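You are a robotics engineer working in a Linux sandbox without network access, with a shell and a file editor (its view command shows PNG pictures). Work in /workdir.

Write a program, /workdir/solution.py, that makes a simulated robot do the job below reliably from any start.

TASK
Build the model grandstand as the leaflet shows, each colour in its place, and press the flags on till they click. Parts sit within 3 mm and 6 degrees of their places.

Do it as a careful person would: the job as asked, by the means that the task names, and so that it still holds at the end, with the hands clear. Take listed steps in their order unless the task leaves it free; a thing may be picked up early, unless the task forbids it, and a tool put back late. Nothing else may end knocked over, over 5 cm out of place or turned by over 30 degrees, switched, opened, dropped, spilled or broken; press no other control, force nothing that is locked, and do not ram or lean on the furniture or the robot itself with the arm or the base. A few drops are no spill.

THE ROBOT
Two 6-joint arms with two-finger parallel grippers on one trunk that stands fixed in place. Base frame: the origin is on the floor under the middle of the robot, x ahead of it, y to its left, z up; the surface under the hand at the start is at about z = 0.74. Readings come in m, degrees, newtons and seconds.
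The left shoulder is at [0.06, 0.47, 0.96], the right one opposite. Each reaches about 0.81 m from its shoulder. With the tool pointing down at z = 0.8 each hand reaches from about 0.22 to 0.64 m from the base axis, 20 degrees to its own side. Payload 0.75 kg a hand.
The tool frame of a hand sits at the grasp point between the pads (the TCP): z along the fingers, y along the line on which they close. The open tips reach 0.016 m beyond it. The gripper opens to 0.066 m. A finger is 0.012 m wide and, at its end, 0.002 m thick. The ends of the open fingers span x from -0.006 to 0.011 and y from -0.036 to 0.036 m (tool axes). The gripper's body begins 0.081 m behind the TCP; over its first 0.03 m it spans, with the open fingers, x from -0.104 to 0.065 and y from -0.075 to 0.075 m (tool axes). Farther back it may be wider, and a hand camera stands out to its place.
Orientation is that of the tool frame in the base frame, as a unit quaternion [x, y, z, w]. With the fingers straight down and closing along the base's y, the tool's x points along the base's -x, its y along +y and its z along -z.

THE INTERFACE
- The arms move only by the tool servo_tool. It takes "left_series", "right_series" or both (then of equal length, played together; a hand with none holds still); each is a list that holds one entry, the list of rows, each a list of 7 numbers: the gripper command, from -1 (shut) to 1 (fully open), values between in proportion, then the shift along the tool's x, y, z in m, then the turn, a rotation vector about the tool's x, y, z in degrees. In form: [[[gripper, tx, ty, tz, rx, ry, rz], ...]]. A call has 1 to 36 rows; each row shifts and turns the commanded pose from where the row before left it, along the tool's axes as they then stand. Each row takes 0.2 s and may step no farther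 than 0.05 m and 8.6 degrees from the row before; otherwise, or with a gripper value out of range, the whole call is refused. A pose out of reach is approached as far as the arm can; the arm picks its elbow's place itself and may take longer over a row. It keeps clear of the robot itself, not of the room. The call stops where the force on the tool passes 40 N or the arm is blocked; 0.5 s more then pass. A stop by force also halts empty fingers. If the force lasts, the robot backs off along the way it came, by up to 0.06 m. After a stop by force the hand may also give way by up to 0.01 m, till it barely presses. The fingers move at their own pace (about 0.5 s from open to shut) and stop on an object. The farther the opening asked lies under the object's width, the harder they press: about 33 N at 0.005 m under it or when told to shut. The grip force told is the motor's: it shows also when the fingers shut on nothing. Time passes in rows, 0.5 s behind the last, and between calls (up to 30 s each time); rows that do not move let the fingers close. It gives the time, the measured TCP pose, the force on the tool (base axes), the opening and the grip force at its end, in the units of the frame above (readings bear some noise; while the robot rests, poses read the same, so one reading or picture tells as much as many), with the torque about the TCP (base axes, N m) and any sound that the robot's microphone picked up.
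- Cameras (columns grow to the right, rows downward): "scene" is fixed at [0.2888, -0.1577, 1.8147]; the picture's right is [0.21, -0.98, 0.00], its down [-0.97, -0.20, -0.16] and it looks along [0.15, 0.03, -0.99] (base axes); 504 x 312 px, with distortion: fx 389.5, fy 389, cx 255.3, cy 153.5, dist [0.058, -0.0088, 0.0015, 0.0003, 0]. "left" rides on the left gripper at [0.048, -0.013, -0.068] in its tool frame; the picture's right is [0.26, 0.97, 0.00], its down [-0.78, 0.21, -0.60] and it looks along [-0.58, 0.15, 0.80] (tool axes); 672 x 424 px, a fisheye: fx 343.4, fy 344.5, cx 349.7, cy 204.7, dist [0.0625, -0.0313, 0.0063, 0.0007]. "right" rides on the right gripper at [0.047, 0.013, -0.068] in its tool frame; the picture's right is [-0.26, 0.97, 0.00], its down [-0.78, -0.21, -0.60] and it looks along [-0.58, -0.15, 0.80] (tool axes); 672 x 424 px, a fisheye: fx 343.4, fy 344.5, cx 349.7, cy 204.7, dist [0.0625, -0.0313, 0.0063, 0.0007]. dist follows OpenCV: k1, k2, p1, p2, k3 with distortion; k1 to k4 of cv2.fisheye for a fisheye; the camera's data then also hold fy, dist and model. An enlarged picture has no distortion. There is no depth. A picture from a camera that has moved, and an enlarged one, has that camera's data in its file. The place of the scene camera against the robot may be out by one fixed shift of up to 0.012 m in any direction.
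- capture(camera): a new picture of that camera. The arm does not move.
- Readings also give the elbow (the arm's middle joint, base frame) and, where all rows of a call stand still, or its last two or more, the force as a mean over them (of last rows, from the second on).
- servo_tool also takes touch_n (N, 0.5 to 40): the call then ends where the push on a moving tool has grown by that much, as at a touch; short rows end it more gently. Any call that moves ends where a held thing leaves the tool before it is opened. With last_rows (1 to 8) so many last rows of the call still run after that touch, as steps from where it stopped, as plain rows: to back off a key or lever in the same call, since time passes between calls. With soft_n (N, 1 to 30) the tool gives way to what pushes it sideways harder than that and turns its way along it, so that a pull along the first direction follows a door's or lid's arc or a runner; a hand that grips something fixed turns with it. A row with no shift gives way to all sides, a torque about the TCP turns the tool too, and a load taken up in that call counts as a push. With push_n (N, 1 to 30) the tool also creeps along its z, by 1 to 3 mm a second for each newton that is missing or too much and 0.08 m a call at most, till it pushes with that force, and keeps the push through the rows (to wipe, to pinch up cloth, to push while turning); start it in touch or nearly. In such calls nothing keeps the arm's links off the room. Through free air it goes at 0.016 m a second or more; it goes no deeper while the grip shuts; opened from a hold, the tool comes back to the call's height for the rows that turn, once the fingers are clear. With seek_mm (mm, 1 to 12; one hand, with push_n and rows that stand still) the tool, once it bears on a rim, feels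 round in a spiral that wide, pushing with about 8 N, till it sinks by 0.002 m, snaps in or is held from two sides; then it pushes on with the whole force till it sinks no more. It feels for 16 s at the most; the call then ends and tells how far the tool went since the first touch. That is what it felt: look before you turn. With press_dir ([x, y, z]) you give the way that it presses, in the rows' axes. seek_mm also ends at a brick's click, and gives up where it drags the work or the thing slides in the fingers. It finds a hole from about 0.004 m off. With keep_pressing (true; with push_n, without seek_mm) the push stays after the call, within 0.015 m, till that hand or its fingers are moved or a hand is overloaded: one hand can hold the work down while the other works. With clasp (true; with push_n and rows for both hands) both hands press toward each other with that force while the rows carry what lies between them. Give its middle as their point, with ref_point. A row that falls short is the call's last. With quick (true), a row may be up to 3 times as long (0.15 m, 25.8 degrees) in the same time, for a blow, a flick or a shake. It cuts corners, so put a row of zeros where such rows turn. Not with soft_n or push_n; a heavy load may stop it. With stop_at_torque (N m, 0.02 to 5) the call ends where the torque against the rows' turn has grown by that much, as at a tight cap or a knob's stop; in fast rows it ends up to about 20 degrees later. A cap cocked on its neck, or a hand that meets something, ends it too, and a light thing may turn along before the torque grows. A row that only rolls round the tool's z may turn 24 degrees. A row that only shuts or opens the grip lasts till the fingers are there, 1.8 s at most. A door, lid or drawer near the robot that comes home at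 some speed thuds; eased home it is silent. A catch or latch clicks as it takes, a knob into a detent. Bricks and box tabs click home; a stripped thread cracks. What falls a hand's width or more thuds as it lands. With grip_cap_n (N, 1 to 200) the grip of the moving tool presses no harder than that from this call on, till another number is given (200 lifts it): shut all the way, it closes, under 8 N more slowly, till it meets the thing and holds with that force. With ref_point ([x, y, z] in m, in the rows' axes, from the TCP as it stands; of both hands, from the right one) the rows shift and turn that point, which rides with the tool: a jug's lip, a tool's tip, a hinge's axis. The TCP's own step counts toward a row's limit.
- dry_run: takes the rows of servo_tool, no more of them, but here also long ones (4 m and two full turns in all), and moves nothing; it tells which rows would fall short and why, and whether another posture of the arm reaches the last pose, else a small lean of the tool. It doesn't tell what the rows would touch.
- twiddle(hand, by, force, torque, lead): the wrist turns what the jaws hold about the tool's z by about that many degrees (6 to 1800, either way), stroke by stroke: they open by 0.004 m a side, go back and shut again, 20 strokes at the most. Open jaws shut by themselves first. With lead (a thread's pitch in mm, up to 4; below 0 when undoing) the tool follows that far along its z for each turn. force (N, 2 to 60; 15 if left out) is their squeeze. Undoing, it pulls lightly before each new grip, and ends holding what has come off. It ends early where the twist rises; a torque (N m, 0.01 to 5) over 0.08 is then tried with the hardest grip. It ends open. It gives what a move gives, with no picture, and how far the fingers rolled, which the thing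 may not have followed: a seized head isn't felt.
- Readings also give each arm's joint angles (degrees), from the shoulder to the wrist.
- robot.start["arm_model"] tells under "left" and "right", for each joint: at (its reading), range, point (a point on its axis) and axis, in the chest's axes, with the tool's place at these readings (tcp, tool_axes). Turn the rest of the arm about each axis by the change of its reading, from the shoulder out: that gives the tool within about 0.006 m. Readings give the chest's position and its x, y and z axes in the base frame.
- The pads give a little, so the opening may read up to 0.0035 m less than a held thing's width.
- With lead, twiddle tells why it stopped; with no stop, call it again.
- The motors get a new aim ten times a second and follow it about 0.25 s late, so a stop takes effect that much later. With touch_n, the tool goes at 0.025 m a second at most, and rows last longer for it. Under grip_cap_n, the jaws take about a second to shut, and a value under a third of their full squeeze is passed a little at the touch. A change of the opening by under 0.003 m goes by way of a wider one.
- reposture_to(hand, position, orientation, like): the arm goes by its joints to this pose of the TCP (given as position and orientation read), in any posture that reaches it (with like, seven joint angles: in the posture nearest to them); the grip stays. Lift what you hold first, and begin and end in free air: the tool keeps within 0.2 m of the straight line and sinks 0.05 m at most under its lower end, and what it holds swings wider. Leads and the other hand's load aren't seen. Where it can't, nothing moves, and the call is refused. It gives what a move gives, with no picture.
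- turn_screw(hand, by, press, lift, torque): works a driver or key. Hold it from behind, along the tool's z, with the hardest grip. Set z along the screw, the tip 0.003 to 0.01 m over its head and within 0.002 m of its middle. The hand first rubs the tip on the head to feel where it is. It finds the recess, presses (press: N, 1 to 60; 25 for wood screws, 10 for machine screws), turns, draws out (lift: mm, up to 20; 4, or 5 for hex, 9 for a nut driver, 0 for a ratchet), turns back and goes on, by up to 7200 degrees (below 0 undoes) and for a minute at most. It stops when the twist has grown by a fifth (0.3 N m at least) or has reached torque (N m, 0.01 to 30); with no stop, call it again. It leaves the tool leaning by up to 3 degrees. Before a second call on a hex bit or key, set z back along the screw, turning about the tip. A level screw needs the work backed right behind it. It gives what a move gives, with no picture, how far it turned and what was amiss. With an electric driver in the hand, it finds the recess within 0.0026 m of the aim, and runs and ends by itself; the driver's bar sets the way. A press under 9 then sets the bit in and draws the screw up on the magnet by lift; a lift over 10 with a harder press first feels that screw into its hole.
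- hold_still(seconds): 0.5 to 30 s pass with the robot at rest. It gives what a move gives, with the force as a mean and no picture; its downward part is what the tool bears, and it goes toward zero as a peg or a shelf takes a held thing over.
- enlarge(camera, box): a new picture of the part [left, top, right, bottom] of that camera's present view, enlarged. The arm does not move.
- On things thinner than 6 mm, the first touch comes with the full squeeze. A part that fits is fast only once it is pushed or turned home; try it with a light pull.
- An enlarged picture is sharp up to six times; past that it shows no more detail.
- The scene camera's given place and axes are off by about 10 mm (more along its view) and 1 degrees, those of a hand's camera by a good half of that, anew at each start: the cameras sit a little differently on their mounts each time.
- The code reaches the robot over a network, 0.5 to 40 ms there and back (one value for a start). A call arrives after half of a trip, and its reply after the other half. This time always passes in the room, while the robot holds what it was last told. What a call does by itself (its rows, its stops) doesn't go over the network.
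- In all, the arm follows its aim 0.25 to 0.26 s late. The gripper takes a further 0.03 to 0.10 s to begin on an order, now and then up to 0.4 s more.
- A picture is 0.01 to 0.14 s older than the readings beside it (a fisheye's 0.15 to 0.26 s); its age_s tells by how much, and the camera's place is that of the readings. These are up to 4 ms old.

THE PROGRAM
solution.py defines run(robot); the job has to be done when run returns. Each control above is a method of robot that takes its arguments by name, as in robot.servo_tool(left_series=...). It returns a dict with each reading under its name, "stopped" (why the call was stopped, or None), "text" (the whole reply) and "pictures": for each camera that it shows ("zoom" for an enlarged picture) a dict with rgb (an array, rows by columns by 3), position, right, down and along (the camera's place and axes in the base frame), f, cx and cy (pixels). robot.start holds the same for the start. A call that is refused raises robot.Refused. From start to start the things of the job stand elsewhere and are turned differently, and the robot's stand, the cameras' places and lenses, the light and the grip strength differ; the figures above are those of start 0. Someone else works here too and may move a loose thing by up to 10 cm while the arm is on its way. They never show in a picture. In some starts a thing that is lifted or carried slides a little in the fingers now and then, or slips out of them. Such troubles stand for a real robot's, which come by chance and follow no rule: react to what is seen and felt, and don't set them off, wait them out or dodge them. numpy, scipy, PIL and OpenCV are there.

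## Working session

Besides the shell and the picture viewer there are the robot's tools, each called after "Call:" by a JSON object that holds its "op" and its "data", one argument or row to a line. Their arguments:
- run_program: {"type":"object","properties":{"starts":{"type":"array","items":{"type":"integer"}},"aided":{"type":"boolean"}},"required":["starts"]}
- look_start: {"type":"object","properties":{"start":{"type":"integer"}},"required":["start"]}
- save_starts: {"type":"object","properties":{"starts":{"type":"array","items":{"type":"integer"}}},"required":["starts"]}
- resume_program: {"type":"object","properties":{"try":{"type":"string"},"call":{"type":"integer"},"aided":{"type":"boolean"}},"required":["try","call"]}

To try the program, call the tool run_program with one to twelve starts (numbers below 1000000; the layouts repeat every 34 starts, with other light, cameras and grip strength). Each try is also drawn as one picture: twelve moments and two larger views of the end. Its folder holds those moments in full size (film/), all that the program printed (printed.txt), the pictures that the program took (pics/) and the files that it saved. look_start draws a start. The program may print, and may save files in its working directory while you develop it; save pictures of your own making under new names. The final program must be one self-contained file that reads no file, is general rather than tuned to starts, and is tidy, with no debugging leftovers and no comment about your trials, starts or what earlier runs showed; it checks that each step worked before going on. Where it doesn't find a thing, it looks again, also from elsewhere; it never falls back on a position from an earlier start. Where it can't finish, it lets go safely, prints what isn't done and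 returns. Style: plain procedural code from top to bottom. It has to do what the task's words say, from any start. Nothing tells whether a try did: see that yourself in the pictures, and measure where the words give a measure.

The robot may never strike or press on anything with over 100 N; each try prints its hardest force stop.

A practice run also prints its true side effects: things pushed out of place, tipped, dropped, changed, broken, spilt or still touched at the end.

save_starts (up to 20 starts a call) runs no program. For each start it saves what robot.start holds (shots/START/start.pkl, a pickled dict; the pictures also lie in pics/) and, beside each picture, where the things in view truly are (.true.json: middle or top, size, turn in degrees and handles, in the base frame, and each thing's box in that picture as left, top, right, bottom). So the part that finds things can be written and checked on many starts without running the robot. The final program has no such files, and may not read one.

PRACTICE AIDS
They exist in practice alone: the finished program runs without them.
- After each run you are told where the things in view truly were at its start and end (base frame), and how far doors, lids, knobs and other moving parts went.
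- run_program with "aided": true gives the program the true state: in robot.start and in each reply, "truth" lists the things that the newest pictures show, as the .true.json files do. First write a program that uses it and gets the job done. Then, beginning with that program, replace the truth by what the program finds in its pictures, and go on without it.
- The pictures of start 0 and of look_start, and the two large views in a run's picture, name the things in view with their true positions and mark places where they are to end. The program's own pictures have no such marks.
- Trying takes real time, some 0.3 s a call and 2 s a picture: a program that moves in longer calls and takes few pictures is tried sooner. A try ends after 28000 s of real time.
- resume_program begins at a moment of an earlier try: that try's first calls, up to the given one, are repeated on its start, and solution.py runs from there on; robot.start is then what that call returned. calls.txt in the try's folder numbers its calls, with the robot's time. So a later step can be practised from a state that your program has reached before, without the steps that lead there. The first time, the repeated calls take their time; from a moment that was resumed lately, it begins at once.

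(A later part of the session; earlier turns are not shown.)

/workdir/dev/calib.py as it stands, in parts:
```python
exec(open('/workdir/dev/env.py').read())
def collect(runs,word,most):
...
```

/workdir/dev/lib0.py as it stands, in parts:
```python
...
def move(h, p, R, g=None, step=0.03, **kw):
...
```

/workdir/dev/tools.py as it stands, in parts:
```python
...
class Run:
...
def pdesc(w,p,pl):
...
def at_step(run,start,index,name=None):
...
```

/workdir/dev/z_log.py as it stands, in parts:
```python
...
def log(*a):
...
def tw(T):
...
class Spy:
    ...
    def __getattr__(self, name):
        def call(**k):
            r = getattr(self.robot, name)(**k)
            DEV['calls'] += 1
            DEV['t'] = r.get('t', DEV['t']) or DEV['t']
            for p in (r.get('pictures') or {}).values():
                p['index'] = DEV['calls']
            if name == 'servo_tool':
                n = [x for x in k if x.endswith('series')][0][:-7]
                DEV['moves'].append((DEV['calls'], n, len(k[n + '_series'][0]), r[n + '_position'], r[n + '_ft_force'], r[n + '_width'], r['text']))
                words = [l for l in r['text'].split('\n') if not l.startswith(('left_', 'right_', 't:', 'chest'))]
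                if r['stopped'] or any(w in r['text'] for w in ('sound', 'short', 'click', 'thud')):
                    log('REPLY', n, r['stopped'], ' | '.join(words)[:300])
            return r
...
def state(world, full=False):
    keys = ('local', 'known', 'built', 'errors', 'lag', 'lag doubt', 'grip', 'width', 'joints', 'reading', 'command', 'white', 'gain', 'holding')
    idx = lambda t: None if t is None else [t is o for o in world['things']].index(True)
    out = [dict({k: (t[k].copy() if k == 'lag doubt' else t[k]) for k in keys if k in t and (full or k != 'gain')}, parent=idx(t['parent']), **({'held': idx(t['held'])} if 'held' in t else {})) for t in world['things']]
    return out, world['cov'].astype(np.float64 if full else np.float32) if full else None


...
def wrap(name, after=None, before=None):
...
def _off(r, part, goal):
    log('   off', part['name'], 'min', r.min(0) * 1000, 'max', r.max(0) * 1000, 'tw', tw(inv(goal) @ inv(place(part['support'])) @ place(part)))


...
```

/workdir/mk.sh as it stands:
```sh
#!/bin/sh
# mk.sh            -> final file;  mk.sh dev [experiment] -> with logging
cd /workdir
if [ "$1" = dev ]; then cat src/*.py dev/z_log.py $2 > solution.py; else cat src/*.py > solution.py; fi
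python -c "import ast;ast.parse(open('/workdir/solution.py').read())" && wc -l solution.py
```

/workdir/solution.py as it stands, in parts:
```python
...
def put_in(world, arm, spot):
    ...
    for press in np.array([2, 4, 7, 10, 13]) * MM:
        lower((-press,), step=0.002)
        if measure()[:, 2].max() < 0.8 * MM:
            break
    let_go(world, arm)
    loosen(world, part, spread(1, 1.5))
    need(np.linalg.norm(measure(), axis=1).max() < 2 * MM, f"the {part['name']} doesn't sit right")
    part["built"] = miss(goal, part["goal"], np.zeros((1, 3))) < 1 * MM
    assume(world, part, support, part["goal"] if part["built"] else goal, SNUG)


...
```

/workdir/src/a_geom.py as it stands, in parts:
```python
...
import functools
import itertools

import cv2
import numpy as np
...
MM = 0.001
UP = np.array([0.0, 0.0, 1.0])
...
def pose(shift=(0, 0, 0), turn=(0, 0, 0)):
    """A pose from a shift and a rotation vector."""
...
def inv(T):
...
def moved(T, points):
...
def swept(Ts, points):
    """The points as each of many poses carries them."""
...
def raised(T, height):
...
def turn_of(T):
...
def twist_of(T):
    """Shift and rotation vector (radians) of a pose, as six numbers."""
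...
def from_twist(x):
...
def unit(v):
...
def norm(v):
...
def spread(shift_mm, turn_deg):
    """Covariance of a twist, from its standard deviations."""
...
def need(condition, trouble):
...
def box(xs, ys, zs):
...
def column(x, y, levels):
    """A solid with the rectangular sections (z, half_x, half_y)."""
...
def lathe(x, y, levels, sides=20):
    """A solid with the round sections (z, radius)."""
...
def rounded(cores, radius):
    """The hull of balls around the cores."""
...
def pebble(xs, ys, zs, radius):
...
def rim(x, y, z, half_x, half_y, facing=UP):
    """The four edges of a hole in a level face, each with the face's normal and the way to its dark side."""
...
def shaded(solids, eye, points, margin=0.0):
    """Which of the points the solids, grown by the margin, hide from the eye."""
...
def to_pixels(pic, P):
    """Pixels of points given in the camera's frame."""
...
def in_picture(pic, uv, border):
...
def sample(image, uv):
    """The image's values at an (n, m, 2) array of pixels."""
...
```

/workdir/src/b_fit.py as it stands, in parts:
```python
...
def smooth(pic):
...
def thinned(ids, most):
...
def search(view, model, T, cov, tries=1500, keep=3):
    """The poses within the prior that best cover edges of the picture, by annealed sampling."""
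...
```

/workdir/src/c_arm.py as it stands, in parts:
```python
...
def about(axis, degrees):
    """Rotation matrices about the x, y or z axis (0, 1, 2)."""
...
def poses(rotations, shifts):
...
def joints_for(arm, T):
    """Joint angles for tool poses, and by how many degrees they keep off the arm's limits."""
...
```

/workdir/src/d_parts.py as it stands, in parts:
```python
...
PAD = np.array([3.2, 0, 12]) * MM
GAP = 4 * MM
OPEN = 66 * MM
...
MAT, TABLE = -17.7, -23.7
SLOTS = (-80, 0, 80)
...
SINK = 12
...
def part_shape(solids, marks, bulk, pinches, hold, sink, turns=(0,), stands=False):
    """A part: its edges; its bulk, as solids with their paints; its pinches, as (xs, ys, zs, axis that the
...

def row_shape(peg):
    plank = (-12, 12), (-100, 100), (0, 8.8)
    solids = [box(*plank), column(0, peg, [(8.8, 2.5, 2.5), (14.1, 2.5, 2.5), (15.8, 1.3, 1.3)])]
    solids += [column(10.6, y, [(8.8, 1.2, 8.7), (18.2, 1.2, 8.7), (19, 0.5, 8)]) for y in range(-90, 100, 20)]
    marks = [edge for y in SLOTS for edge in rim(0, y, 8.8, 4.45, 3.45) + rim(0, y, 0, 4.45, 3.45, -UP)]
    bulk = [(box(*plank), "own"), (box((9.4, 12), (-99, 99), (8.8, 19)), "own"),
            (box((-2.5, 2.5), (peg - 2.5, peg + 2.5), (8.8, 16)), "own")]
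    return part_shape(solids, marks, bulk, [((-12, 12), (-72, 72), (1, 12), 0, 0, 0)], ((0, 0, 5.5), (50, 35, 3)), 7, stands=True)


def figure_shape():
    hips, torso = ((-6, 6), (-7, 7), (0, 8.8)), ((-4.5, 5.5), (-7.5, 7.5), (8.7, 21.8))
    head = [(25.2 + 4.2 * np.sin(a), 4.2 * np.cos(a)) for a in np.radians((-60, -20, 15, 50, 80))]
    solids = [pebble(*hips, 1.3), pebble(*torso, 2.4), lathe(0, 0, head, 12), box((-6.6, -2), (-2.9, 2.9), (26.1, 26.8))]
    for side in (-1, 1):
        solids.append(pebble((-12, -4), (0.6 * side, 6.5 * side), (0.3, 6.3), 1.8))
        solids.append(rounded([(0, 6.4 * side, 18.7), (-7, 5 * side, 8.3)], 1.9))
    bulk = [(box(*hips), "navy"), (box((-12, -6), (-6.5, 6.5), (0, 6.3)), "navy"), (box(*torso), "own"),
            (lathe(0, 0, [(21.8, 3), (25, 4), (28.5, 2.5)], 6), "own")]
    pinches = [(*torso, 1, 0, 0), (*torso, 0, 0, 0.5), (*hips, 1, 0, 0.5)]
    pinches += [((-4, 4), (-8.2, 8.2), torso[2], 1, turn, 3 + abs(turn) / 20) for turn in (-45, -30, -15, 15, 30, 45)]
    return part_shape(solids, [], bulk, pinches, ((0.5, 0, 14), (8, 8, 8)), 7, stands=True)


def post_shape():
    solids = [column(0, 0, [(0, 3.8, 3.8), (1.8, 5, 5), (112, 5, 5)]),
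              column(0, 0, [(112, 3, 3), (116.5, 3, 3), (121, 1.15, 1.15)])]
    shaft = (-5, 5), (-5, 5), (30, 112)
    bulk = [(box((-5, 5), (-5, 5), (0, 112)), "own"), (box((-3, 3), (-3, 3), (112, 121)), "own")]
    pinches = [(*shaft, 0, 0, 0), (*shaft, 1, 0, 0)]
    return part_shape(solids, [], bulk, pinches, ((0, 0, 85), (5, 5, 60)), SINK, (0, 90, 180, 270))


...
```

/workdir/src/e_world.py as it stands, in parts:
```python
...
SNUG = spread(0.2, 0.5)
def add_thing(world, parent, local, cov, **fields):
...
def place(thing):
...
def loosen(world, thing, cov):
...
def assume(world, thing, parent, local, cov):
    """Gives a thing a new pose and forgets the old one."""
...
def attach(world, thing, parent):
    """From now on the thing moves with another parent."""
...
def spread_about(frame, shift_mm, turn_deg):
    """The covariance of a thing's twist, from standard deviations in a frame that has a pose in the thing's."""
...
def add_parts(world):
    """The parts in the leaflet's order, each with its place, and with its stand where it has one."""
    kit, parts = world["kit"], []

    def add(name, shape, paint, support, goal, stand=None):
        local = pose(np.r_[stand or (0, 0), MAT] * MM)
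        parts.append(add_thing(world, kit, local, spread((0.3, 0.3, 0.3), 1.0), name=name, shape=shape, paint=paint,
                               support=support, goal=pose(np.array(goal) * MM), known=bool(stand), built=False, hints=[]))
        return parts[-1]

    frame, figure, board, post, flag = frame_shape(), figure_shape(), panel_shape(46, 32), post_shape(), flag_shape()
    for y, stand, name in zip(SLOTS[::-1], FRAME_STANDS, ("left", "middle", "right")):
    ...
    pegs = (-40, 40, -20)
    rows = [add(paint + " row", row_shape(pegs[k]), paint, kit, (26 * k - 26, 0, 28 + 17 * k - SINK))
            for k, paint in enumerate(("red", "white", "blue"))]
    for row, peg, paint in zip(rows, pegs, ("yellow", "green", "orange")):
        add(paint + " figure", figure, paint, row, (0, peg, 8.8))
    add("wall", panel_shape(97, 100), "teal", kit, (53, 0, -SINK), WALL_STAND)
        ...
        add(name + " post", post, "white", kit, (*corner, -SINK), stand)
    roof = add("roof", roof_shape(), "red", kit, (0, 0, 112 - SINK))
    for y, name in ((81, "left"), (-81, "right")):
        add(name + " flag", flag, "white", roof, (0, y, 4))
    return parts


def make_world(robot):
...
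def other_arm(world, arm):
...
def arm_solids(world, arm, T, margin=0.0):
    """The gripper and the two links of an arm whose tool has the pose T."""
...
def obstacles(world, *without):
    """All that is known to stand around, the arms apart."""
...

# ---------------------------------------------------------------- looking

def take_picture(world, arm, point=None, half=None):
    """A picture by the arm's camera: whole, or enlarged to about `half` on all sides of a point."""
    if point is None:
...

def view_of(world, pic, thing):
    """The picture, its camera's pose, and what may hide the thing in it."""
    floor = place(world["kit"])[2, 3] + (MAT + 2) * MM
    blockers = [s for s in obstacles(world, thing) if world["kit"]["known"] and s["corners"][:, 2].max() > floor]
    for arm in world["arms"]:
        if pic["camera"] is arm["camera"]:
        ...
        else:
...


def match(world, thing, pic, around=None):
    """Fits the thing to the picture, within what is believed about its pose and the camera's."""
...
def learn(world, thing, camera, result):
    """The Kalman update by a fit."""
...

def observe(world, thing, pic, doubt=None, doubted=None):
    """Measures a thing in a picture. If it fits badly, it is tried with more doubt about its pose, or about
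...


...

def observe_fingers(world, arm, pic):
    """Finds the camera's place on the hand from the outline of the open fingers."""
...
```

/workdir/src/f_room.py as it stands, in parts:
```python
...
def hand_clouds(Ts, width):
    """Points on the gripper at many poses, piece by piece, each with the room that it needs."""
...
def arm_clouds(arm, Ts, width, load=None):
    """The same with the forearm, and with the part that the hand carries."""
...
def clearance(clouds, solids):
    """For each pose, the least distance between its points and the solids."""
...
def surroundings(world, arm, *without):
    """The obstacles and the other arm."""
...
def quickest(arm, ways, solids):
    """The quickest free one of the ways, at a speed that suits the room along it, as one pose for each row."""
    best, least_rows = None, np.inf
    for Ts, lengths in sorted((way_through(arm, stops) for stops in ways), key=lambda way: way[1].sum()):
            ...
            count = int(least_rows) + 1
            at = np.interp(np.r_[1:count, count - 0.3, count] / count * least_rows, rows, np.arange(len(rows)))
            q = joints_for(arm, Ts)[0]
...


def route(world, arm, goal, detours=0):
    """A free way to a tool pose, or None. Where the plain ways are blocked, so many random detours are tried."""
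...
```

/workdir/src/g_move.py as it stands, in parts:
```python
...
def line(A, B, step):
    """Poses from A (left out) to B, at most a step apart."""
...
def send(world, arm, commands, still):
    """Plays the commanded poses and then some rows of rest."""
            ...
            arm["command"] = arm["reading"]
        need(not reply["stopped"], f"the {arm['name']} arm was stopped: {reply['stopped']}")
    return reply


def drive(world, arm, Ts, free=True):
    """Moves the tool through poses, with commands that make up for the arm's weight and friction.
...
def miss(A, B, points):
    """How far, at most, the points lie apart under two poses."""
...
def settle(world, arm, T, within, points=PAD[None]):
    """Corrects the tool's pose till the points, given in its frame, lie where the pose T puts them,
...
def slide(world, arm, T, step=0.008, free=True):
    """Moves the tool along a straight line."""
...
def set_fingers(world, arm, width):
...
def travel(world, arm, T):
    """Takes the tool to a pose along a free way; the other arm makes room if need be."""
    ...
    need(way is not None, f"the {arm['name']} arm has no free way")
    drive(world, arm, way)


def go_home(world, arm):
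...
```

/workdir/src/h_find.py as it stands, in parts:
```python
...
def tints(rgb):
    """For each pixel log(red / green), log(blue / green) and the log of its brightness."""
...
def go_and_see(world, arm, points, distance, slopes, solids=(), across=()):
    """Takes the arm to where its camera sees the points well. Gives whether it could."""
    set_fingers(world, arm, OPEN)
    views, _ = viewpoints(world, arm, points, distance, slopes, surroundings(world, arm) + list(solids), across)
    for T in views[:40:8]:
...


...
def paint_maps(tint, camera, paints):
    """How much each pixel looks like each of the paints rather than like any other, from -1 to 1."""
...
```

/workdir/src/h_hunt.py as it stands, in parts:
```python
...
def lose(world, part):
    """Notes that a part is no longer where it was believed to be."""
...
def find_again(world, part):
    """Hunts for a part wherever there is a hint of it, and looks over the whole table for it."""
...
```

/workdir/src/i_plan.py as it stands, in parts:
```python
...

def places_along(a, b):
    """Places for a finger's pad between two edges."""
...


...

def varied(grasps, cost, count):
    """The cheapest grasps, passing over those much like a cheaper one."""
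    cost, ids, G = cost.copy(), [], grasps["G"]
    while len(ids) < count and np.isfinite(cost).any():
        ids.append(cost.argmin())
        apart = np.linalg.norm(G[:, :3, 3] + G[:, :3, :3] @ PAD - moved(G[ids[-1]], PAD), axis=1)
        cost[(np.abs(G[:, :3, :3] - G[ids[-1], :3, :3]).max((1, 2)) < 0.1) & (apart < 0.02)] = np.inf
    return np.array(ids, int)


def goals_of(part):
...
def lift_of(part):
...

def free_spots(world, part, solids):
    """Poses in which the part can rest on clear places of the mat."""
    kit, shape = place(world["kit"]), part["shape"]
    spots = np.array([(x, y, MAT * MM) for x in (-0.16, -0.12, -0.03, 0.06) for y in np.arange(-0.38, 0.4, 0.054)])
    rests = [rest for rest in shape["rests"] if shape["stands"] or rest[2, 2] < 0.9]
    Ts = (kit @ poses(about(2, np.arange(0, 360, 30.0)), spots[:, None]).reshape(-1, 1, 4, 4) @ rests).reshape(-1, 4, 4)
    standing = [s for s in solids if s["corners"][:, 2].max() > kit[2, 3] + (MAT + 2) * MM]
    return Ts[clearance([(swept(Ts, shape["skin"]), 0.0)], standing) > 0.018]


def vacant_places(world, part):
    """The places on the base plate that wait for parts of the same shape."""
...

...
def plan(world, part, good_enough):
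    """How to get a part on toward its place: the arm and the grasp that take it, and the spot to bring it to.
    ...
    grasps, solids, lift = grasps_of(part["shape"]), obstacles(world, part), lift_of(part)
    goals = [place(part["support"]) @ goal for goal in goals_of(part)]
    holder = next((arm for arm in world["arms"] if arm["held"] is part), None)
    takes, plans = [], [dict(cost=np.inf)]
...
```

```bash
cd /workdir && cat > dev/sub.py <<'EOF'
def sub(f,a,b,n=1):
    f='/workdir/'+f; s=open(f).read(); assert a in s,(f,a); open(f,'w').write(s.replace(a,b,n))
def between(f,a,b,new):
    """replaces from a up to (not including) b"""
    f='/workdir/'+f; s=open(f).read(); i=s.index(a); j=s.index(b,i+1) if b else len(s); open(f,'w').write(s[:i]+new+s[j:])
EOF
python - <<'EOF'
exec(open('/workdir/dev/sub.py').read())
between('src/d_parts.py','def row_shape','def post_shape','''def row_shape(peg):
    plank = (-12, 12), (-100, 100), (0, 9)
    solids = [box(*plank), column(0, peg, [(9, 2.5, 2.5), (14.2, 2.5, 2.5), (16, 1.3, 1.3)])]
    solids += [pebble((8.9, 11.9), (y - 9, y + 9), (7.7, 19), 1) for y in range(-90, 100, 20)]
    marks = [edge for y in SLOTS for edge in rim(0, y, 9, 4.45, 3.45) + rim(0, y, 0, 4.45, 3.45, -UP)]
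    bulk = [(box(*plank), "own"), (box((9, 12), (-99, 99), (9, 19)), "own"),
            (box((-2.5, 2.5), (peg - 2.5, peg + 2.5), (9, 16)), "own")]
    return part_shape(solids, marks, bulk, [((-12, 12), (-72, 72), (1, 12), 0, 0, 0)], ((0, 0, 5.5), (50, 35, 3)), 7, stands=True)


def figure_shape():
    hips, torso = ((-6, 6), (-6.9, 6.9), (0, 8.3)), ((-4.5, 5.5), (-7.5, 7.5), (7.6, 21.1))
    head = [(24.5 + 4.2 * np.sin(a), 4.2 * np.cos(a)) for a in np.radians((-60, -20, 15, 50, 80))]
    solids = [pebble(*hips, 1.3), pebble(*torso, 2.4), lathe(0, 0, head, 12), box((-6.4, -2), (-2.9, 2.9), (25.4, 26.1))]
    for side in (-1, 1):
        solids.append(pebble((-12, -4), (0.6 * side, 6.5 * side), (0.2, 5.6), 1.8))
        solids.append(rounded([(0, 6.4 * side, 18), (-7, 5 * side, 7.6)], 1.9))
    bulk = [(box(*hips), "navy"), (box((-12, -6), (-6.5, 6.5), (0, 5.6)), "navy"), (box(*torso), "own"),
            (lathe(0, 0, [(21.1, 3), (24.3, 4), (27.8, 2.5)], 6), "own")]
    pinches = [(*torso, 1, 0, 0), (*torso, 0, 0, 0.5), (*hips, 1, 0, 0.5)]
    pinches += [((-4, 4), (-8.2, 8.2), torso[2], 1, turn, 3 + abs(turn) / 20) for turn in (-45, -30, -15, 15, 30, 45)]
    return part_shape(solids, [], bulk, pinches, ((0.5, 0, 13.5), (8, 8, 8)), 7, stands=True)


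''')
sub('src/e_world.py','row, (0, peg, 8.8))','row, (0, peg, 9))')
between('src/e_world.py','def observe(world','def observe_fingers','''def observe(world, thing, pics, doubt=None, doubted=None):
    """Measures a thing in pictures of one moment. If it fits badly, it is tried with more doubt about its pose,
    or about another thing's. Gives how well it fits, from 0 to 1, or None where too little of it shows."""
    def belief():
        return world["cov"].copy(), [dict(each) for each in world["things"]]

    def believe(cov, things):
        world["cov"] = cov.copy()
        for each, fields in zip(world["things"], things):
            each.update(fields)

    def attempt(pics, handicap):
        results = []
        for pic in pics:
            result = match(world, thing, pic)
            if result["count"] >= 30:
                results.append(dict(result, pic=pic))
                if result["score"] > 0.4:
                    learn(world, thing, pic["camera"], result)
        merits = [result["score"] - 0.003 * result["strain"] for result in results] or [0]
        return dict(results=results, merit=np.mean(merits) - handicap, belief=belief())

    before = belief()
    attempts = [attempt(pics, 0)]
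    pics = [result["pic"] for result in attempts[0]["results"]]
    if doubt is not None and any(result["score"] < 0.6 or result["strain"] > 25 for result in attempts[0]["results"]):
        for order in itertools.permutations(pics):
            believe(*before)
            loosen(world, doubted or thing, doubt)
            attempts.append(attempt(order, 0.05))
    best = max(attempts[:1] + [each for each in attempts[1:] if each["merit"] > 0.35], key=lambda each: each["merit"])
    believe(*best["belief"])
    return np.mean([result["score"] for result in best["results"]]) if pics else None


def observe_kit(world, pic):
    return observe(world, world["kit"], [pic], spread(5, 1.2), pic["camera"]["parent"])


''')
between('src/f_room.py','    best, least_rows = None','            at = np.interp','''    best, least = None, np.inf
    for Ts, lengths in sorted((way_through(arm, stops) for stops in ways), key=lambda way: way[1].sum()):
        if lengths.sum() / 0.03 > 0.8 * least:
            break
        room = clearance(arm_clouds(arm, Ts, arm["width"], arm["held"]), solids)
        travelled = np.r_[0, np.cumsum(lengths)]
        wanted = np.minimum(room[0] + 0.15 * travelled, room[-1] + 0.15 * (travelled[-1] - travelled)) - 2 * MM
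        rows = np.r_[0, np.cumsum(lengths / np.clip(0.8 * np.minimum(room[1:], room[:-1]), 0.005, 0.03))]
        cost = rows[-1] + 15 * max(0, (np.minimum(wanted, 0.015) - room).max() / MM)
        if (room > np.minimum(wanted, 0.007)).all() and cost < least:
            least, count = cost, int(rows[-1]) + 1
''')
sub('src/f_room.py','/ count * least_rows, rows','/ count * rows[-1], rows')
sub('src/g_move.py','''        need(not reply["stopped"], f"the {arm['name']} arm was stopped: {reply['stopped']}")
''','''        if arm["held"] and re.search("snap|click", str(reply.get("heard"))):
            arm["held"]["clicked"] = True
        need(not reply["stopped"], f"the {arm['name']} arm was stopped: {reply['stopped']}")
        need(all(each["width"] > 1 * MM for each in world["arms"] if each["held"]), "a part has slipped from the fingers")
''')
sub('src/g_move.py','''str(reply.get("heard"))''','''reply["text"].partition("heard")[2]''')
sub('src/a_geom.py','import itertools\n','import itertools\nimport re\n')
EOF
grep -n "observe(" src/*.py
```

```text
src/e_world.py:217:def observe(world, thing, pics, doubt=None, doubted=None):
src/e_world.py:253:    return observe(world, world["kit"], [pic], spread(5, 1.2), pic["camera"]["parent"])
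src/j_job.py:25:        observe(world, part["support"], pic)
src/j_job.py:26:    score = observe(world, part, pic, doubt)
src/j_job.py:93:    observe(world, part, take_picture(world, arm), about_pad(part, 4, 8))
```

```bash
cd /workdir && cat > src/j_job.py <<'EOF'


# ---------------------------------------------------------------- taking and leaving parts

def about_pad(part, shift_mm, turn_deg):
    """The covariance of a held part's twist, from standard deviations at the pads, in the tool's axes."""
    return spread_about(inv(part["local"]) @ pose(PAD), shift_mm, turn_deg)


def middle_of(part):
    return moved(place(part), part["shape"]["middle"])


def shows_paint(world, pic, part):
    """Whether the part's paint shows where the part is believed to be, as far as that place can be seen."""
    _, camera, blockers = view_of(world, pic, part)
    own = [s for s, paint in zip(part["shape"]["bulk"], part["shape"]["paints"]) if paint == "own"]
    points = moved(place(part), np.concatenate([s["middle"] + k * (s["corners"] - s["middle"]) for s in own for k in (0.3, 0.6)]))
    uv = to_pixels(pic, moved(inv(camera), points))
    uv = uv[in_picture(pic, uv, 2) & ~shaded(blockers, camera[:3, 3], points, 1 * MM)]
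    return len(uv) < 5 or (paint_maps(tints(sample(smooth(pic), uv[None])), pic["camera"], [part["paint"]]) > 0).mean() > 0.25


def inspect(world, arms, part, doubt, point=None, half=None):
    """Measures the kit, the part's support and the part in new pictures by the arms' cameras.
    Gives whether the part is there, or None where too little of its place shows."""
    pics = [take_picture(world, arm, point, half) for arm in arms]
    for pic in pics:
        observe_kit(world, pic)
    if part["support"] is not world["kit"] and part["support"]["built"]:
        observe(world, part["support"], pics)
    score = observe(world, part, pics, doubt)
    if score is not None:
        return bool(score > 0.62 or score > 0.42 and any(shows_paint(world, pic, part) for pic in pics))


def check_load(world, arms, part):
    """Measures how the part sits in the fingers, even if it has slid far."""
    for doubt in (about_pad(part, 4, 8), about_pad(part, (7, 1, 7), (6, 25, 6))):
        if inspect(world, arms, part, doubt, middle_of(part), 0.02 + 1.1 * part["shape"]["radius"]) is not False:
            return
    need(False, f"the {part['name']} has shifted in the fingers")


def stand_off(world, arm, T):
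    """The nearest pose above or behind a tool pose that leaves room for the errors of a long move."""
    steps = np.array(list(itertools.product((0, 0.015, 0.03), (0, 0.01, 0.02, 0.035, 0.05))))
    Ts = np.array([raised(T @ pose((0, 0, -back)), height) for back, height in steps])
    room = clearance(arm_clouds(arm, Ts, arm["width"], arm["held"]), surroundings(world, arm, arm["held"]))
    return Ts[np.argmax(room.clip(None, 0.014) - steps @ (0.1, 0.05) - (joints_for(arm, Ts)[1] < 0))]


def let_go(world, arm):
    """Takes the load off the arm, opens the fingers a little and draws them back."""
    part, grasp = arm["held"], arm["grasp"]
    drive(world, arm, place(arm["hand"])[None], False)
    arm["held"] = None
    if arm["grip"] == -1:
        set_fingers(world, arm, max(grasp["width"], arm["width"]) + 2 * GAP)
    if part and part["parent"] is arm["hand"]:
        attach(world, part, world["kit"])
    arm["grasp"] = None
    slide(world, arm, place(arm["hand"]) @ pose((0, 0, -grasp["back"])), 0.006)


def take(world, arm, part, grasp):
    """Grips a part that lies, stands or is held out by the other hand, and brings it clear."""
    other, shape, G, wide = other_arm(world, arm), part["shape"], grasp["G"], grasp["width"] + 2 * GAP
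    behind, doubt = G @ pose((0, 0, -grasp["back"])), spread_about(pose(shape["middle"]), 3, 4)

    def expect(condition, trouble):
        if not condition and not other["held"]:
            lose(world, part)
        need(condition, trouble)

    if not other["held"]:
        go_home(world, other)
    if wide > arm["width"] and clearance(hand_clouds(place(arm["hand"])[None], wide), obstacles(world))[0] < 4 * MM:
        go_home(world, arm)
    set_fingers(world, arm, wide)
    travel(world, arm, stand_off(world, arm, place(part) @ behind))
    there = inspect(world, [arm], part, doubt)
    if shape["radius"] < 0.04:
        there = inspect(world, [arm], part, doubt, middle_of(part), 0.04)
    expect(there is not False, f"the {part['name']} is no longer where it was")
    arm["grasp"] = grasp
    slide(world, arm, place(part) @ behind)
    settle(world, arm, place(part) @ behind, (1.5, 2.5))
    slide(world, arm, place(part) @ G @ pose((0, 0, -1 * MM)), 0.006)
    inspect(world, [arm], part, None, moved(place(arm["hand"]), PAD), 0.045)
    settle(world, arm, place(part) @ G, (1, 1))
    off = twist_of(inv(G @ pose(PAD)) @ inv(place(part)) @ place(arm["hand"]) @ pose(PAD))
    need(norm(off[:3]) < 2.5 * MM, f"the fingers don't get to the {part['name']}")
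    set_fingers(world, arm, 0.0)
    expect(abs(arm["width"] + 1 * MM - grasp["width"]) < 2.5 * MM, f"the fingers missed the {part['name']}")
    arm["held"] = part
    part["local"] = inv(G @ pose(PAD) @ from_twist(off * (1, 0, 1, 0.5, 1, 0)) @ pose(-PAD))
    assume(world, part, arm["hand"], part["local"], about_pad(part, (1, 0.4, 1), (1.5, 2.5, 1)))
    if other["held"]:
        let_go(world, other)
        go_home(world, other)
    else:
        slide(world, arm, raised(place(arm["hand"]), lift_of(part) + 4 * MM), 0.006, False)
    check_load(world, [arm], part)


def carry(world, arm, T):
    """Takes the held part to a pose, or a little off it where room is scarce."""
    go_home(world, other_arm(world, arm))
    travel(world, arm, stand_off(world, arm, T @ inv(arm["held"]["local"])))
    loosen(world, arm["held"], about_pad(arm["held"], 0.3, 0.5))


def set_down(world, arm, spot):
    """Rests the held part on a clear spot."""
    part = arm["held"]
    local = inv(place(world["kit"])) @ spot
    carry(world, arm, raised(spot, 20 * MM))
    for height, step in ((5 * MM, 0.005), (-2 * MM, 0.002)):
        inspect(world, [arm], part, about_pad(part, 4, 8))
        slide(world, arm, raised(place(world["kit"]) @ local, height) @ inv(part["local"]), step, height > 0)
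    let_go(world, arm)
    assume(world, part, world["kit"], local, spread_about(poses(local[:3, :3].T, part["shape"]["middle"]), (2, 2, 0.5), (1, 1, 2)))


def put_aside(world, arm):
    """Lets the held part go just above the mat, in whatever way brings it lowest."""
    part, kit, solids = arm["held"], place(world["kit"]), obstacles(world, arm["held"])
    R = np.concatenate([about(2, np.arange(0, 360, 45.0)) @ about(1, 180.0 - tilt) @ about(2, roll)
                        for tilt in (0, 30, 55) for roll in (0.0, 90.0, 180.0, 270.0)])
    Ts = (poses(R, moved(kit, MAT_SPOTS[::3])[:, None]) @ pose(-moved(part["local"], part["shape"]["middle"]))).reshape(-1, 4, 4)
    Ts = Ts[joints_for(arm, raised(Ts, 0.03))[1] > 8]
    lowest = np.min([cloud[..., 2].min(1) - pad for cloud, pad in arm_clouds(arm, Ts, arm["width"], part)], 0)
    heights = kit[2, 3] + (MAT + 3) * MM - lowest
    Ts = raised(Ts, heights)
    room = clearance(arm_clouds(arm, Ts, OPEN, part), standing(world, solids))
    T = Ts[np.argmin(heights - room + (joints_for(arm, Ts)[1] < 3) + 0.01 * Ts[:, 2, 2])]
    carry(world, arm, raised(T, 20 * MM) @ part["local"])
    slide(world, arm, T, 0.004, False)
    let_go(world, arm)
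    lose(world, part)


# ---------------------------------------------------------------- putting parts in

def off_goal(part, goal):
    """By how much each of the part's feet lies off its place, and by how many degrees it is turned."""
    feet, T = part["shape"]["feet"], inv(place(part["support"])) @ place(part)
    return moved(T, feet) - moved(goal, feet), norm(turn_of(inv(goal) @ T))


def sits_right(part, goal):
    off, turn = off_goal(part, goal)
    return np.abs(off[:, 2]).max() < 1.8 * MM and np.linalg.norm(off, axis=1).max() < 2.6 * MM and turn < 5


def confirm(world, arms, part, goal):
    """Whether a part sits in its place, as the arms' cameras see it or else from other sides."""
    shape, sights = part["shape"], []
    for _ in range(3):
        if sights or not arms:
            points = moved(place(part), shape["skin"][thinned(np.arange(len(shape["skin"])), 30)[0]])
            arms = [arm for arm in world["arms"] if go_and_see(world, arm, points, 0.14 + shape["radius"], (35, 20, 55), [], sights)]
        loosen(world, part, spread(1, 1.5))
        there = inspect(world, arms, part, spread(3, 6), middle_of(part), 0.03 + 0.8 * shape["radius"])
        if there and sits_right(part, goal):
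            return True
        sights += [unit(middle_of(part) - place(arm["camera"])[:3, 3]) for arm in arms]
    if not there:
        lose(world, part)
    return False


def put_in(world, arm, spot):
    """Lines the held part up over a place, with the other camera looking on from the side, and puts it in."""
    part, helper = arm["held"], other_arm(world, arm)
    shape, sink, support = part["shape"], part["shape"]["sink"], part["support"]
    goal = inv(place(support)) @ spot

    def over(height, aside=(0, 0)):
        return place(support) @ pose((*aside, height)) @ goal

    def lower(*stops, step=0.0015, free=False):
        Ts = [place(arm["hand"])] + [over(*stop) @ inv(part["local"]) for stop in stops]
        drive(world, arm, np.concatenate([line(A, B, step) for A, B in zip(Ts, Ts[1:])]), free)
        if not free:
            loosen(world, arm["hand"], spread(0.7, 0.2))
            loosen(world, part, about_pad(part, 0.5, 1))
            loosen(world, world["kit"], spread((0.2, 0.2, 0), (0, 0, 0.05)))

    def measure():
        inspect(world, watchers, part, about_pad(part, 4, 8), moved(over(sink), (0, 0, 0.008)), 0.03 + 0.8 * shape["radius"])
        return off_goal(part, goal)

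    def enters():
        lower((sink + 11 * MM, (-2 * MM, 0)), step=0.005, free=True)
        lower((sink + 7 * MM, (-2 * MM, 0)), (sink + 3.5 * MM,), free=True)
        off, turn = measure()
        if np.abs(off[:, :2]).max() > 1.2 * MM or turn > 2.5:
            lower((sink + 2.5 * MM,), free=True)
        aside = np.zeros(2)
        for depth in np.array([4.5, 5.5, 6, 6.5]) * MM:
            lower((sink + 0.5 * MM, aside), (sink - depth, aside))
            off, turn = measure()
            if off[:, 2].max() < sink - 2.6 * MM and turn < 6:
                return True
            aside = np.clip(aside - 0.6 * off[:, :2].mean(0), -2 * MM, 2 * MM)
        return False

    def goes_home():
        for press in np.array([2, 4, 7, 10, 13]) * MM:
            lower((-press,), step=0.002)
            height = measure()[0][:, 2].max()
            if part["clicked"] if part["clicks"] else height < 0.8 * MM:
                return True
        return height < 2 * MM

    carry(world, arm, over(lift_of(part)))
    points = np.concatenate([moved(over(height), shape["feet"]) for height in (sink + 1 * MM, sink + 12 * MM)])
    lowered = [s for height in (0, sink) for s in arm_solids(world, arm, over(height) @ inv(part["local"]))]
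    sight = unit(points.mean(0) - moved(over(sink) @ inv(part["local"]), arm["camera"]["local"][:3, 3]))
    watchers = [arm] + [helper] * go_and_see(world, helper, points, 0.14 + 0.8 * shape["radius"], (30, 20, 42, 55), lowered, [sight])
    check_load(world, watchers, part)
    for last in (False, True):
        if enters() and goes_home() or part["clicked"]:
            break
        lower((lift_of(part),), step=0.005)
        need(not last, f"the {part['name']} doesn't go in")
    let_go(world, arm)
    need(confirm(world, watchers, part, goal) or part["clicked"], f"the {part['name']} doesn't sit right")
    part.update(known=True, built=miss(goal, part["goal"], np.zeros((1, 3))) < 1 * MM)
    assume(world, part, support, goal, SNUG)
    part["goal"] = goal if part["built"] else part["goal"]


def review(world):
    """Looks the model over from the front; a part that no longer sits in its place is to be built again."""
    built, kit = [part for part in world["parts"] if part["built"] and not part["clicked"]], place(world["kit"])
    points = moved(kit, np.array(list(itertools.product((-50, -20, 20), (-100, -40, 40, 100), (25, 70)))) * MM)
    low = world["parts"][-1]["support"]["built"]
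    arms = [arm for arm in world["arms"] if go_and_see(world, arm, points, 0.26, (25, 15, 35) if low else (50, 35, 65))]
    pics = [take_picture(world, arm, points.mean(0), 0.14) for arm in arms]
    for pic in pics:
        observe_kit(world, pic)
    scores = [observe(world, part, pics, spread(3, 6)) for part in built]
    for part, score in zip(built, scores):
        if score is not None and (score < 0.45 or not sits_right(part, part["goal"])):
            part["built"] = confirm(world, [], part, part["goal"])


# ---------------------------------------------------------------- the job

def next_step(world, part):
    """Does what comes next to get the part into its place."""
    for arm in world["arms"]:
        if arm["held"] and (arm["held"] is not part or sum(G is arm["grasp"]["G"] for G in part["failed"]) > 1):
            put_aside(world, arm)
    if not part["known"]:
        find_again(world, part)
    step = plan(world, part, 7)
    arm = step["arm"]
    if not arm["held"]:
        part["tried"] = step["grasp"]["G"]
        take(world, arm, part, step["grasp"])
        step = plan(world, part, 12 if step["kind"] == "build" else 0)
    if step["kind"] == "hand":
        carry(world, arm, step["spot"])
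        part["tried"] = step["regrasp"]["G"]
        take(world, step["taker"], part, step["regrasp"])
    elif step["kind"] == "rest":
        set_down(world, arm, step["spot"])
    else:
        put_in(world, arm, step["spot"])


def recover(world):
    """After a mishap: notes what the hands have lost, and draws the empty ones back."""
    for arm in world["arms"]:
        part, arm["held"] = arm["held"], None
        if part and arm["width"] > 1 * MM:
            send(world, arm, [], 2)
        if part and part["parent"] is arm["hand"]:
            if arm["width"] > 1 * MM:
                arm["held"] = part
            else:
                lose(world, part)
    for arm in world["arms"]:
        if arm["grasp"] and not arm["held"]:
            let_go(world, arm)


def attempt(world, action, *arguments):
    """Does an action and, if it goes wrong, says so and gets the hands free. Gives whether it went well."""
    for round_number in range(3):
        try:
            if round_number:
                recover(world)
            else:
                action(world, *arguments)
            return round_number == 0
        except (RuntimeError, ValueError, IndexError, world["robot"].Refused) as trouble:
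            print(trouble)
    return False


def next_part(world):
    """The first part, in the leaflet's order, that can be built now. One that has failed often waits for the rest."""
    ready = [part for part in world["parts"] if not part["built"] and part["steps"] < 16 and all(each["built"] for each in part["after"])]
    return min(ready, key=lambda part: part["steps"] // 8, default=None)


def run(robot):
    world = make_world(robot)
    parts, roof = world["parts"], world["parts"][-1]["support"]
    if attempt(world, get_bearings) or attempt(world, get_bearings):
        attempt(world, survey, parts)
        while part := next_part(world):
            part["steps"] += 1
            if not attempt(world, next_step, part):
                part["failed"].append(part["tried"])
            if part["built"] and next_part(world) in (roof, None):
                attempt(world, review)
    for arm in world["arms"]:
        if arm["held"]:
            attempt(world, put_aside, arm)
    for arm in world["arms"]:
        attempt(world, go_home, arm)
    for part in parts:
        if not part["built"] or part["clicks"] and not part["clicked"]:
            print(f"not done: the {part['name']} " + ("didn't click" if part["built"] else "is not in its place"))
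EOF
python - <<'EOF'
exec(open('/workdir/dev/sub.py').read())
sub('src/j_job.py','''            if part["built"] and next_part(world) in (roof, None):''','''            if part["built"] and any(next_part(world) is each for each in (roof, None)):''')
sub('src/e_world.py','''    def add(name, shape, paint, support, goal, stand=None):
        local = pose(np.r_[stand or (0, 0), MAT] * MM)
        parts.append(add_thing(world, kit, local, spread((0.3, 0.3, 0.3), 1.0), name=name, shape=shape, paint=paint,
                               support=support, goal=pose(np.array(goal) * MM), known=bool(stand), built=False, hints=[]))
''','''    def add(name, shape, paint, support, goal, stand=None, after=(), clicks=False):
        parts.append(add_thing(world, kit, pose(np.r_[stand or (0, 0), MAT] * MM), spread(0.3, 1), name=name, shape=shape,
                               paint=paint, support=support, goal=pose(np.array(goal) * MM), after=after, clicks=clicks,
                               known=bool(stand), built=False, clicked=False, hints=[], steps=0, tried=np.eye(4), failed=[]))
''')
sub('src/e_world.py','28 + 17 * k - SINK))','28 + 17 * k - SINK), after=parts[:3])')
sub('src/e_world.py','row, (0, peg, 9))','row, (0, peg, 9), after=[row])')
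sub('src/e_world.py','(0, 0, 112 - SINK))','(0, 0, 112 - SINK), after=parts[:])')
sub('src/e_world.py','roof, (0, y, 4))','roof, (0, y, 4), after=[roof], clicks=True)')
sub('src/e_world.py','''def view_of(world, pic, thing):
    """The picture, its camera's pose, and what may hide the thing in it."""
    floor = place(world["kit"])[2, 3] + (MAT + 2) * MM
    blockers = [s for s in obstacles(world, thing) if world["kit"]["known"] and s["corners"][:, 2].max() > floor]
''','''def view_of(world, pic, thing):
    """The picture, its camera's pose, and what may hide the thing in it."""
    blockers = standing(world, obstacles(world, thing)) if world["kit"]["known"] else []
''')
sub('src/e_world.py','''

# ---------------------------------------------------------------- looking
''','''

def standing(world, solids):
    """Those of the solids that rise above the mat."""
    floor = place(world["kit"])[2, 3] + (MAT + 2) * MM
    return [s for s in solids if s["corners"][:, 2].max() > floor]


# ---------------------------------------------------------------- looking
''')
between('src/i_plan.py','def free_spots','def vacant_places','''def free_spots(world, part, solids):
    """Poses in which the part can rest on clear places of the mat."""
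    shape = part["shape"]
    rests = [rest for rest in shape["rests"] if shape["stands"] or rest[2, 2] < 0.9]
    Ts = poses(about(2, np.arange(0, 360, 30.0)), MAT_SPOTS[:, None]).reshape(-1, 1, 4, 4) @ rests
    Ts = place(world["kit"]) @ Ts.reshape(-1, 4, 4)
    return Ts[clearance([(swept(Ts, shape["skin"]), 0.0)], standing(world, solids)) > 0.018]


''')
sub('src/i_plan.py','''def places_along(a, b):''','''MAT_SPOTS = np.array([(x, y, MAT) for x in (-160, -120, -30, 60) for y in range(-380, 400, 54)]) * MM


def places_along(a, b):''')
sub('src/i_plan.py','''def varied(grasps, cost, count):
    """The cheapest grasps, passing over those much like a cheaper one."""
    cost, ids, G = cost.copy(), [], grasps["G"]
    while len(ids) < count and np.isfinite(cost).any():
        ids.append(cost.argmin())
        apart = np.linalg.norm(G[:, :3, 3] + G[:, :3, :3] @ PAD - moved(G[ids[-1]], PAD), axis=1)
        cost[(np.abs(G[:, :3, :3] - G[ids[-1], :3, :3]).max((1, 2)) < 0.1) & (apart < 0.02)] = np.inf
''','''def alike(Gs, G, turn):
    """Which of the grasps pinch the part near where G does, and are turned less than about so many degrees from it."""
    apart = np.linalg.norm(Gs[:, :3, 3] + Gs[:, :3, :3] @ PAD - moved(G, PAD), axis=1)
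    return (np.abs(Gs[:, :3, :3] - G[:3, :3]).max((1, 2)) < np.radians(turn)) & (apart < 0.02)


def varied(grasps, cost, count):
    """The cheapest grasps, passing over those much like a cheaper one."""
    cost, ids = cost.copy(), []
    while len(ids) < count and np.isfinite(cost).any():
        ids.append(cost.argmin())
        cost[alike(grasps["G"], grasps["G"][ids[-1]], 6)] = np.inf
''')
sub('src/i_plan.py','''    goals = [place(part["support"]) @ goal for goal in goals_of(part)]
''','''    grasps = dict(grasps, cost=grasps["cost"] + 2 * sum(alike(grasps["G"], G, 22) for G in part["failed"]))
    goals = [place(part["support"]) @ goal for goal in goals_of(part)]
''')
sub('src/h_find.py','''    set_fingers(world, arm, OPEN)
    views, _ = viewpoints''','''    views, _ = viewpoints''')
sub('src/h_find.py','''            drive(world, arm, way)
            return True''','''            drive(world, arm, way)
            set_fingers(world, arm, OPEN)
            return True''')
sub('src/g_move.py','''        if arm["held"] and re.search''','''        if arm["held"] and arm["held"]["clicks"] and re.search''')
sub('dev/z_log.py',"log('   off', part['name'], 'min', r.min(0) * 1000, 'max', r.max(0) * 1000, 'tw', tw(inv(goal) @ inv(place(part['support'])) @ place(part)))","log('   off', part['name'], tw(inv(goal) @ inv(place(part['support'])) @ place(part)))")
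sub('dev/z_log.py',"for w in ('sound', 'short', 'click', 'thud')):","for w in ('heard', 'short')):")
sub('dev/z_log.py',"if not l.startswith(('left_', 'right_', 't:', 'chest'))]","if not l.startswith(('left_', 'right_', 't:', 'chest')) and 'allow a turn' not in l]")
sub('dev/z_log.py',"'gain', 'holding')","'gain', 'clicked', 'steps', 'goal')")
open('/workdir/dev/z_log.py','a').write('''wrap('review', None, lambda world: log('REVIEW'))
wrap('put_aside', None, lambda world, arm: log('ASIDE'))
wrap('confirm', lambda r, world, arms, part, goal: r or log('NOT CONFIRMED', part['name']))
_print = print


def print(*a, **k):
    if a and isinstance(a[0], Exception) and not isinstance(a[0], RuntimeError):
        log('BUG', traceback.format_exc())
    _print(*a, **k)
''')
EOF
./mk.sh dev; cat > /tmp/e.py <<'EOF'
exec(open('/workdir/dev/env.py').read())
R,w,p=at_step(22,1,491)
pl=plan(w,p,7); print(pdesc(w,p,pl)); arm=pl['arm']
T=stand_off(w,arm,raised(pl['spot'],lift_of(p))@inv(p['local']))
t=time.time(); print(len(route(w,arm,T,100)),time.time()-t)
class Stop(Exception): pass
def carry(w,arm,T): print('carry',tw(T)); raise Stop
t=time.time()
try: put_aside(w,arm)
except Stop: print(time.time()-t)
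R=Run(22,1); pics=[R.pic(314),R.pic(313)]; p=R.part('green figure'); w=R.w
loosen(w,p,spread(1,1.5))
for pic in pics: print(observe_kit(w,pic))
print(observe(w,p['support'],pics),observe(w,p,pics,spread(3,6)),tw(inv(p['goal'])@inv(place(p['support']))@place(p)))
EOF
python /tmp/e.py
```

```text
2287 solution.py
R 0.9 pad [0, 0, 104] tilt 45 az -88 > tilt 45 az 90
61 1.90610933303833
carry [299.1  255.54 773.75  75.9    0.07   0.07]
0.18585205078125
None
0.937832261100375
0.8533337715604691 0.7222927509011732 [ 0.23 -0.14  0.21 -0.09 -0.83  0.34]
```

```bash
cd /workdir && python - <<'EOF'
exec(open('/workdir/dev/sub.py').read())
sub('src/j_job.py','''    assume(world, part, support, goal, SNUG)
    part["goal"] = goal if part["built"] else part["goal"]
''','''    assume(world, part, support, part["goal"] if part["built"] else goal, SNUG)
''')
EOF
cat > dev/sm.sh <<'EOF'
#!/bin/sh
# sm.sh RUN : summary of troubles
for d in /workdir/runs/$(printf %03d $1)_start*; do echo "== ${d##*/} $(tail -1 $d/log.txt)"; grep 'TROUBLE\|REPLY\|HUNT\|BUG\|ASIDE\|NOT CONF\|Error\|PLAN.*\(rest\|park\|hand\)' $d/log.txt | grep -v 'None heard: snap' | sed 's/  */ /g; s/\[ /[/g; s/ \]/]/g' | cut -c1-${W:-130} | head -${N:-14}; done
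EOF
chmod +x dev/sm.sh; ./mk.sh dev
```

```text
2286 solution.py
```

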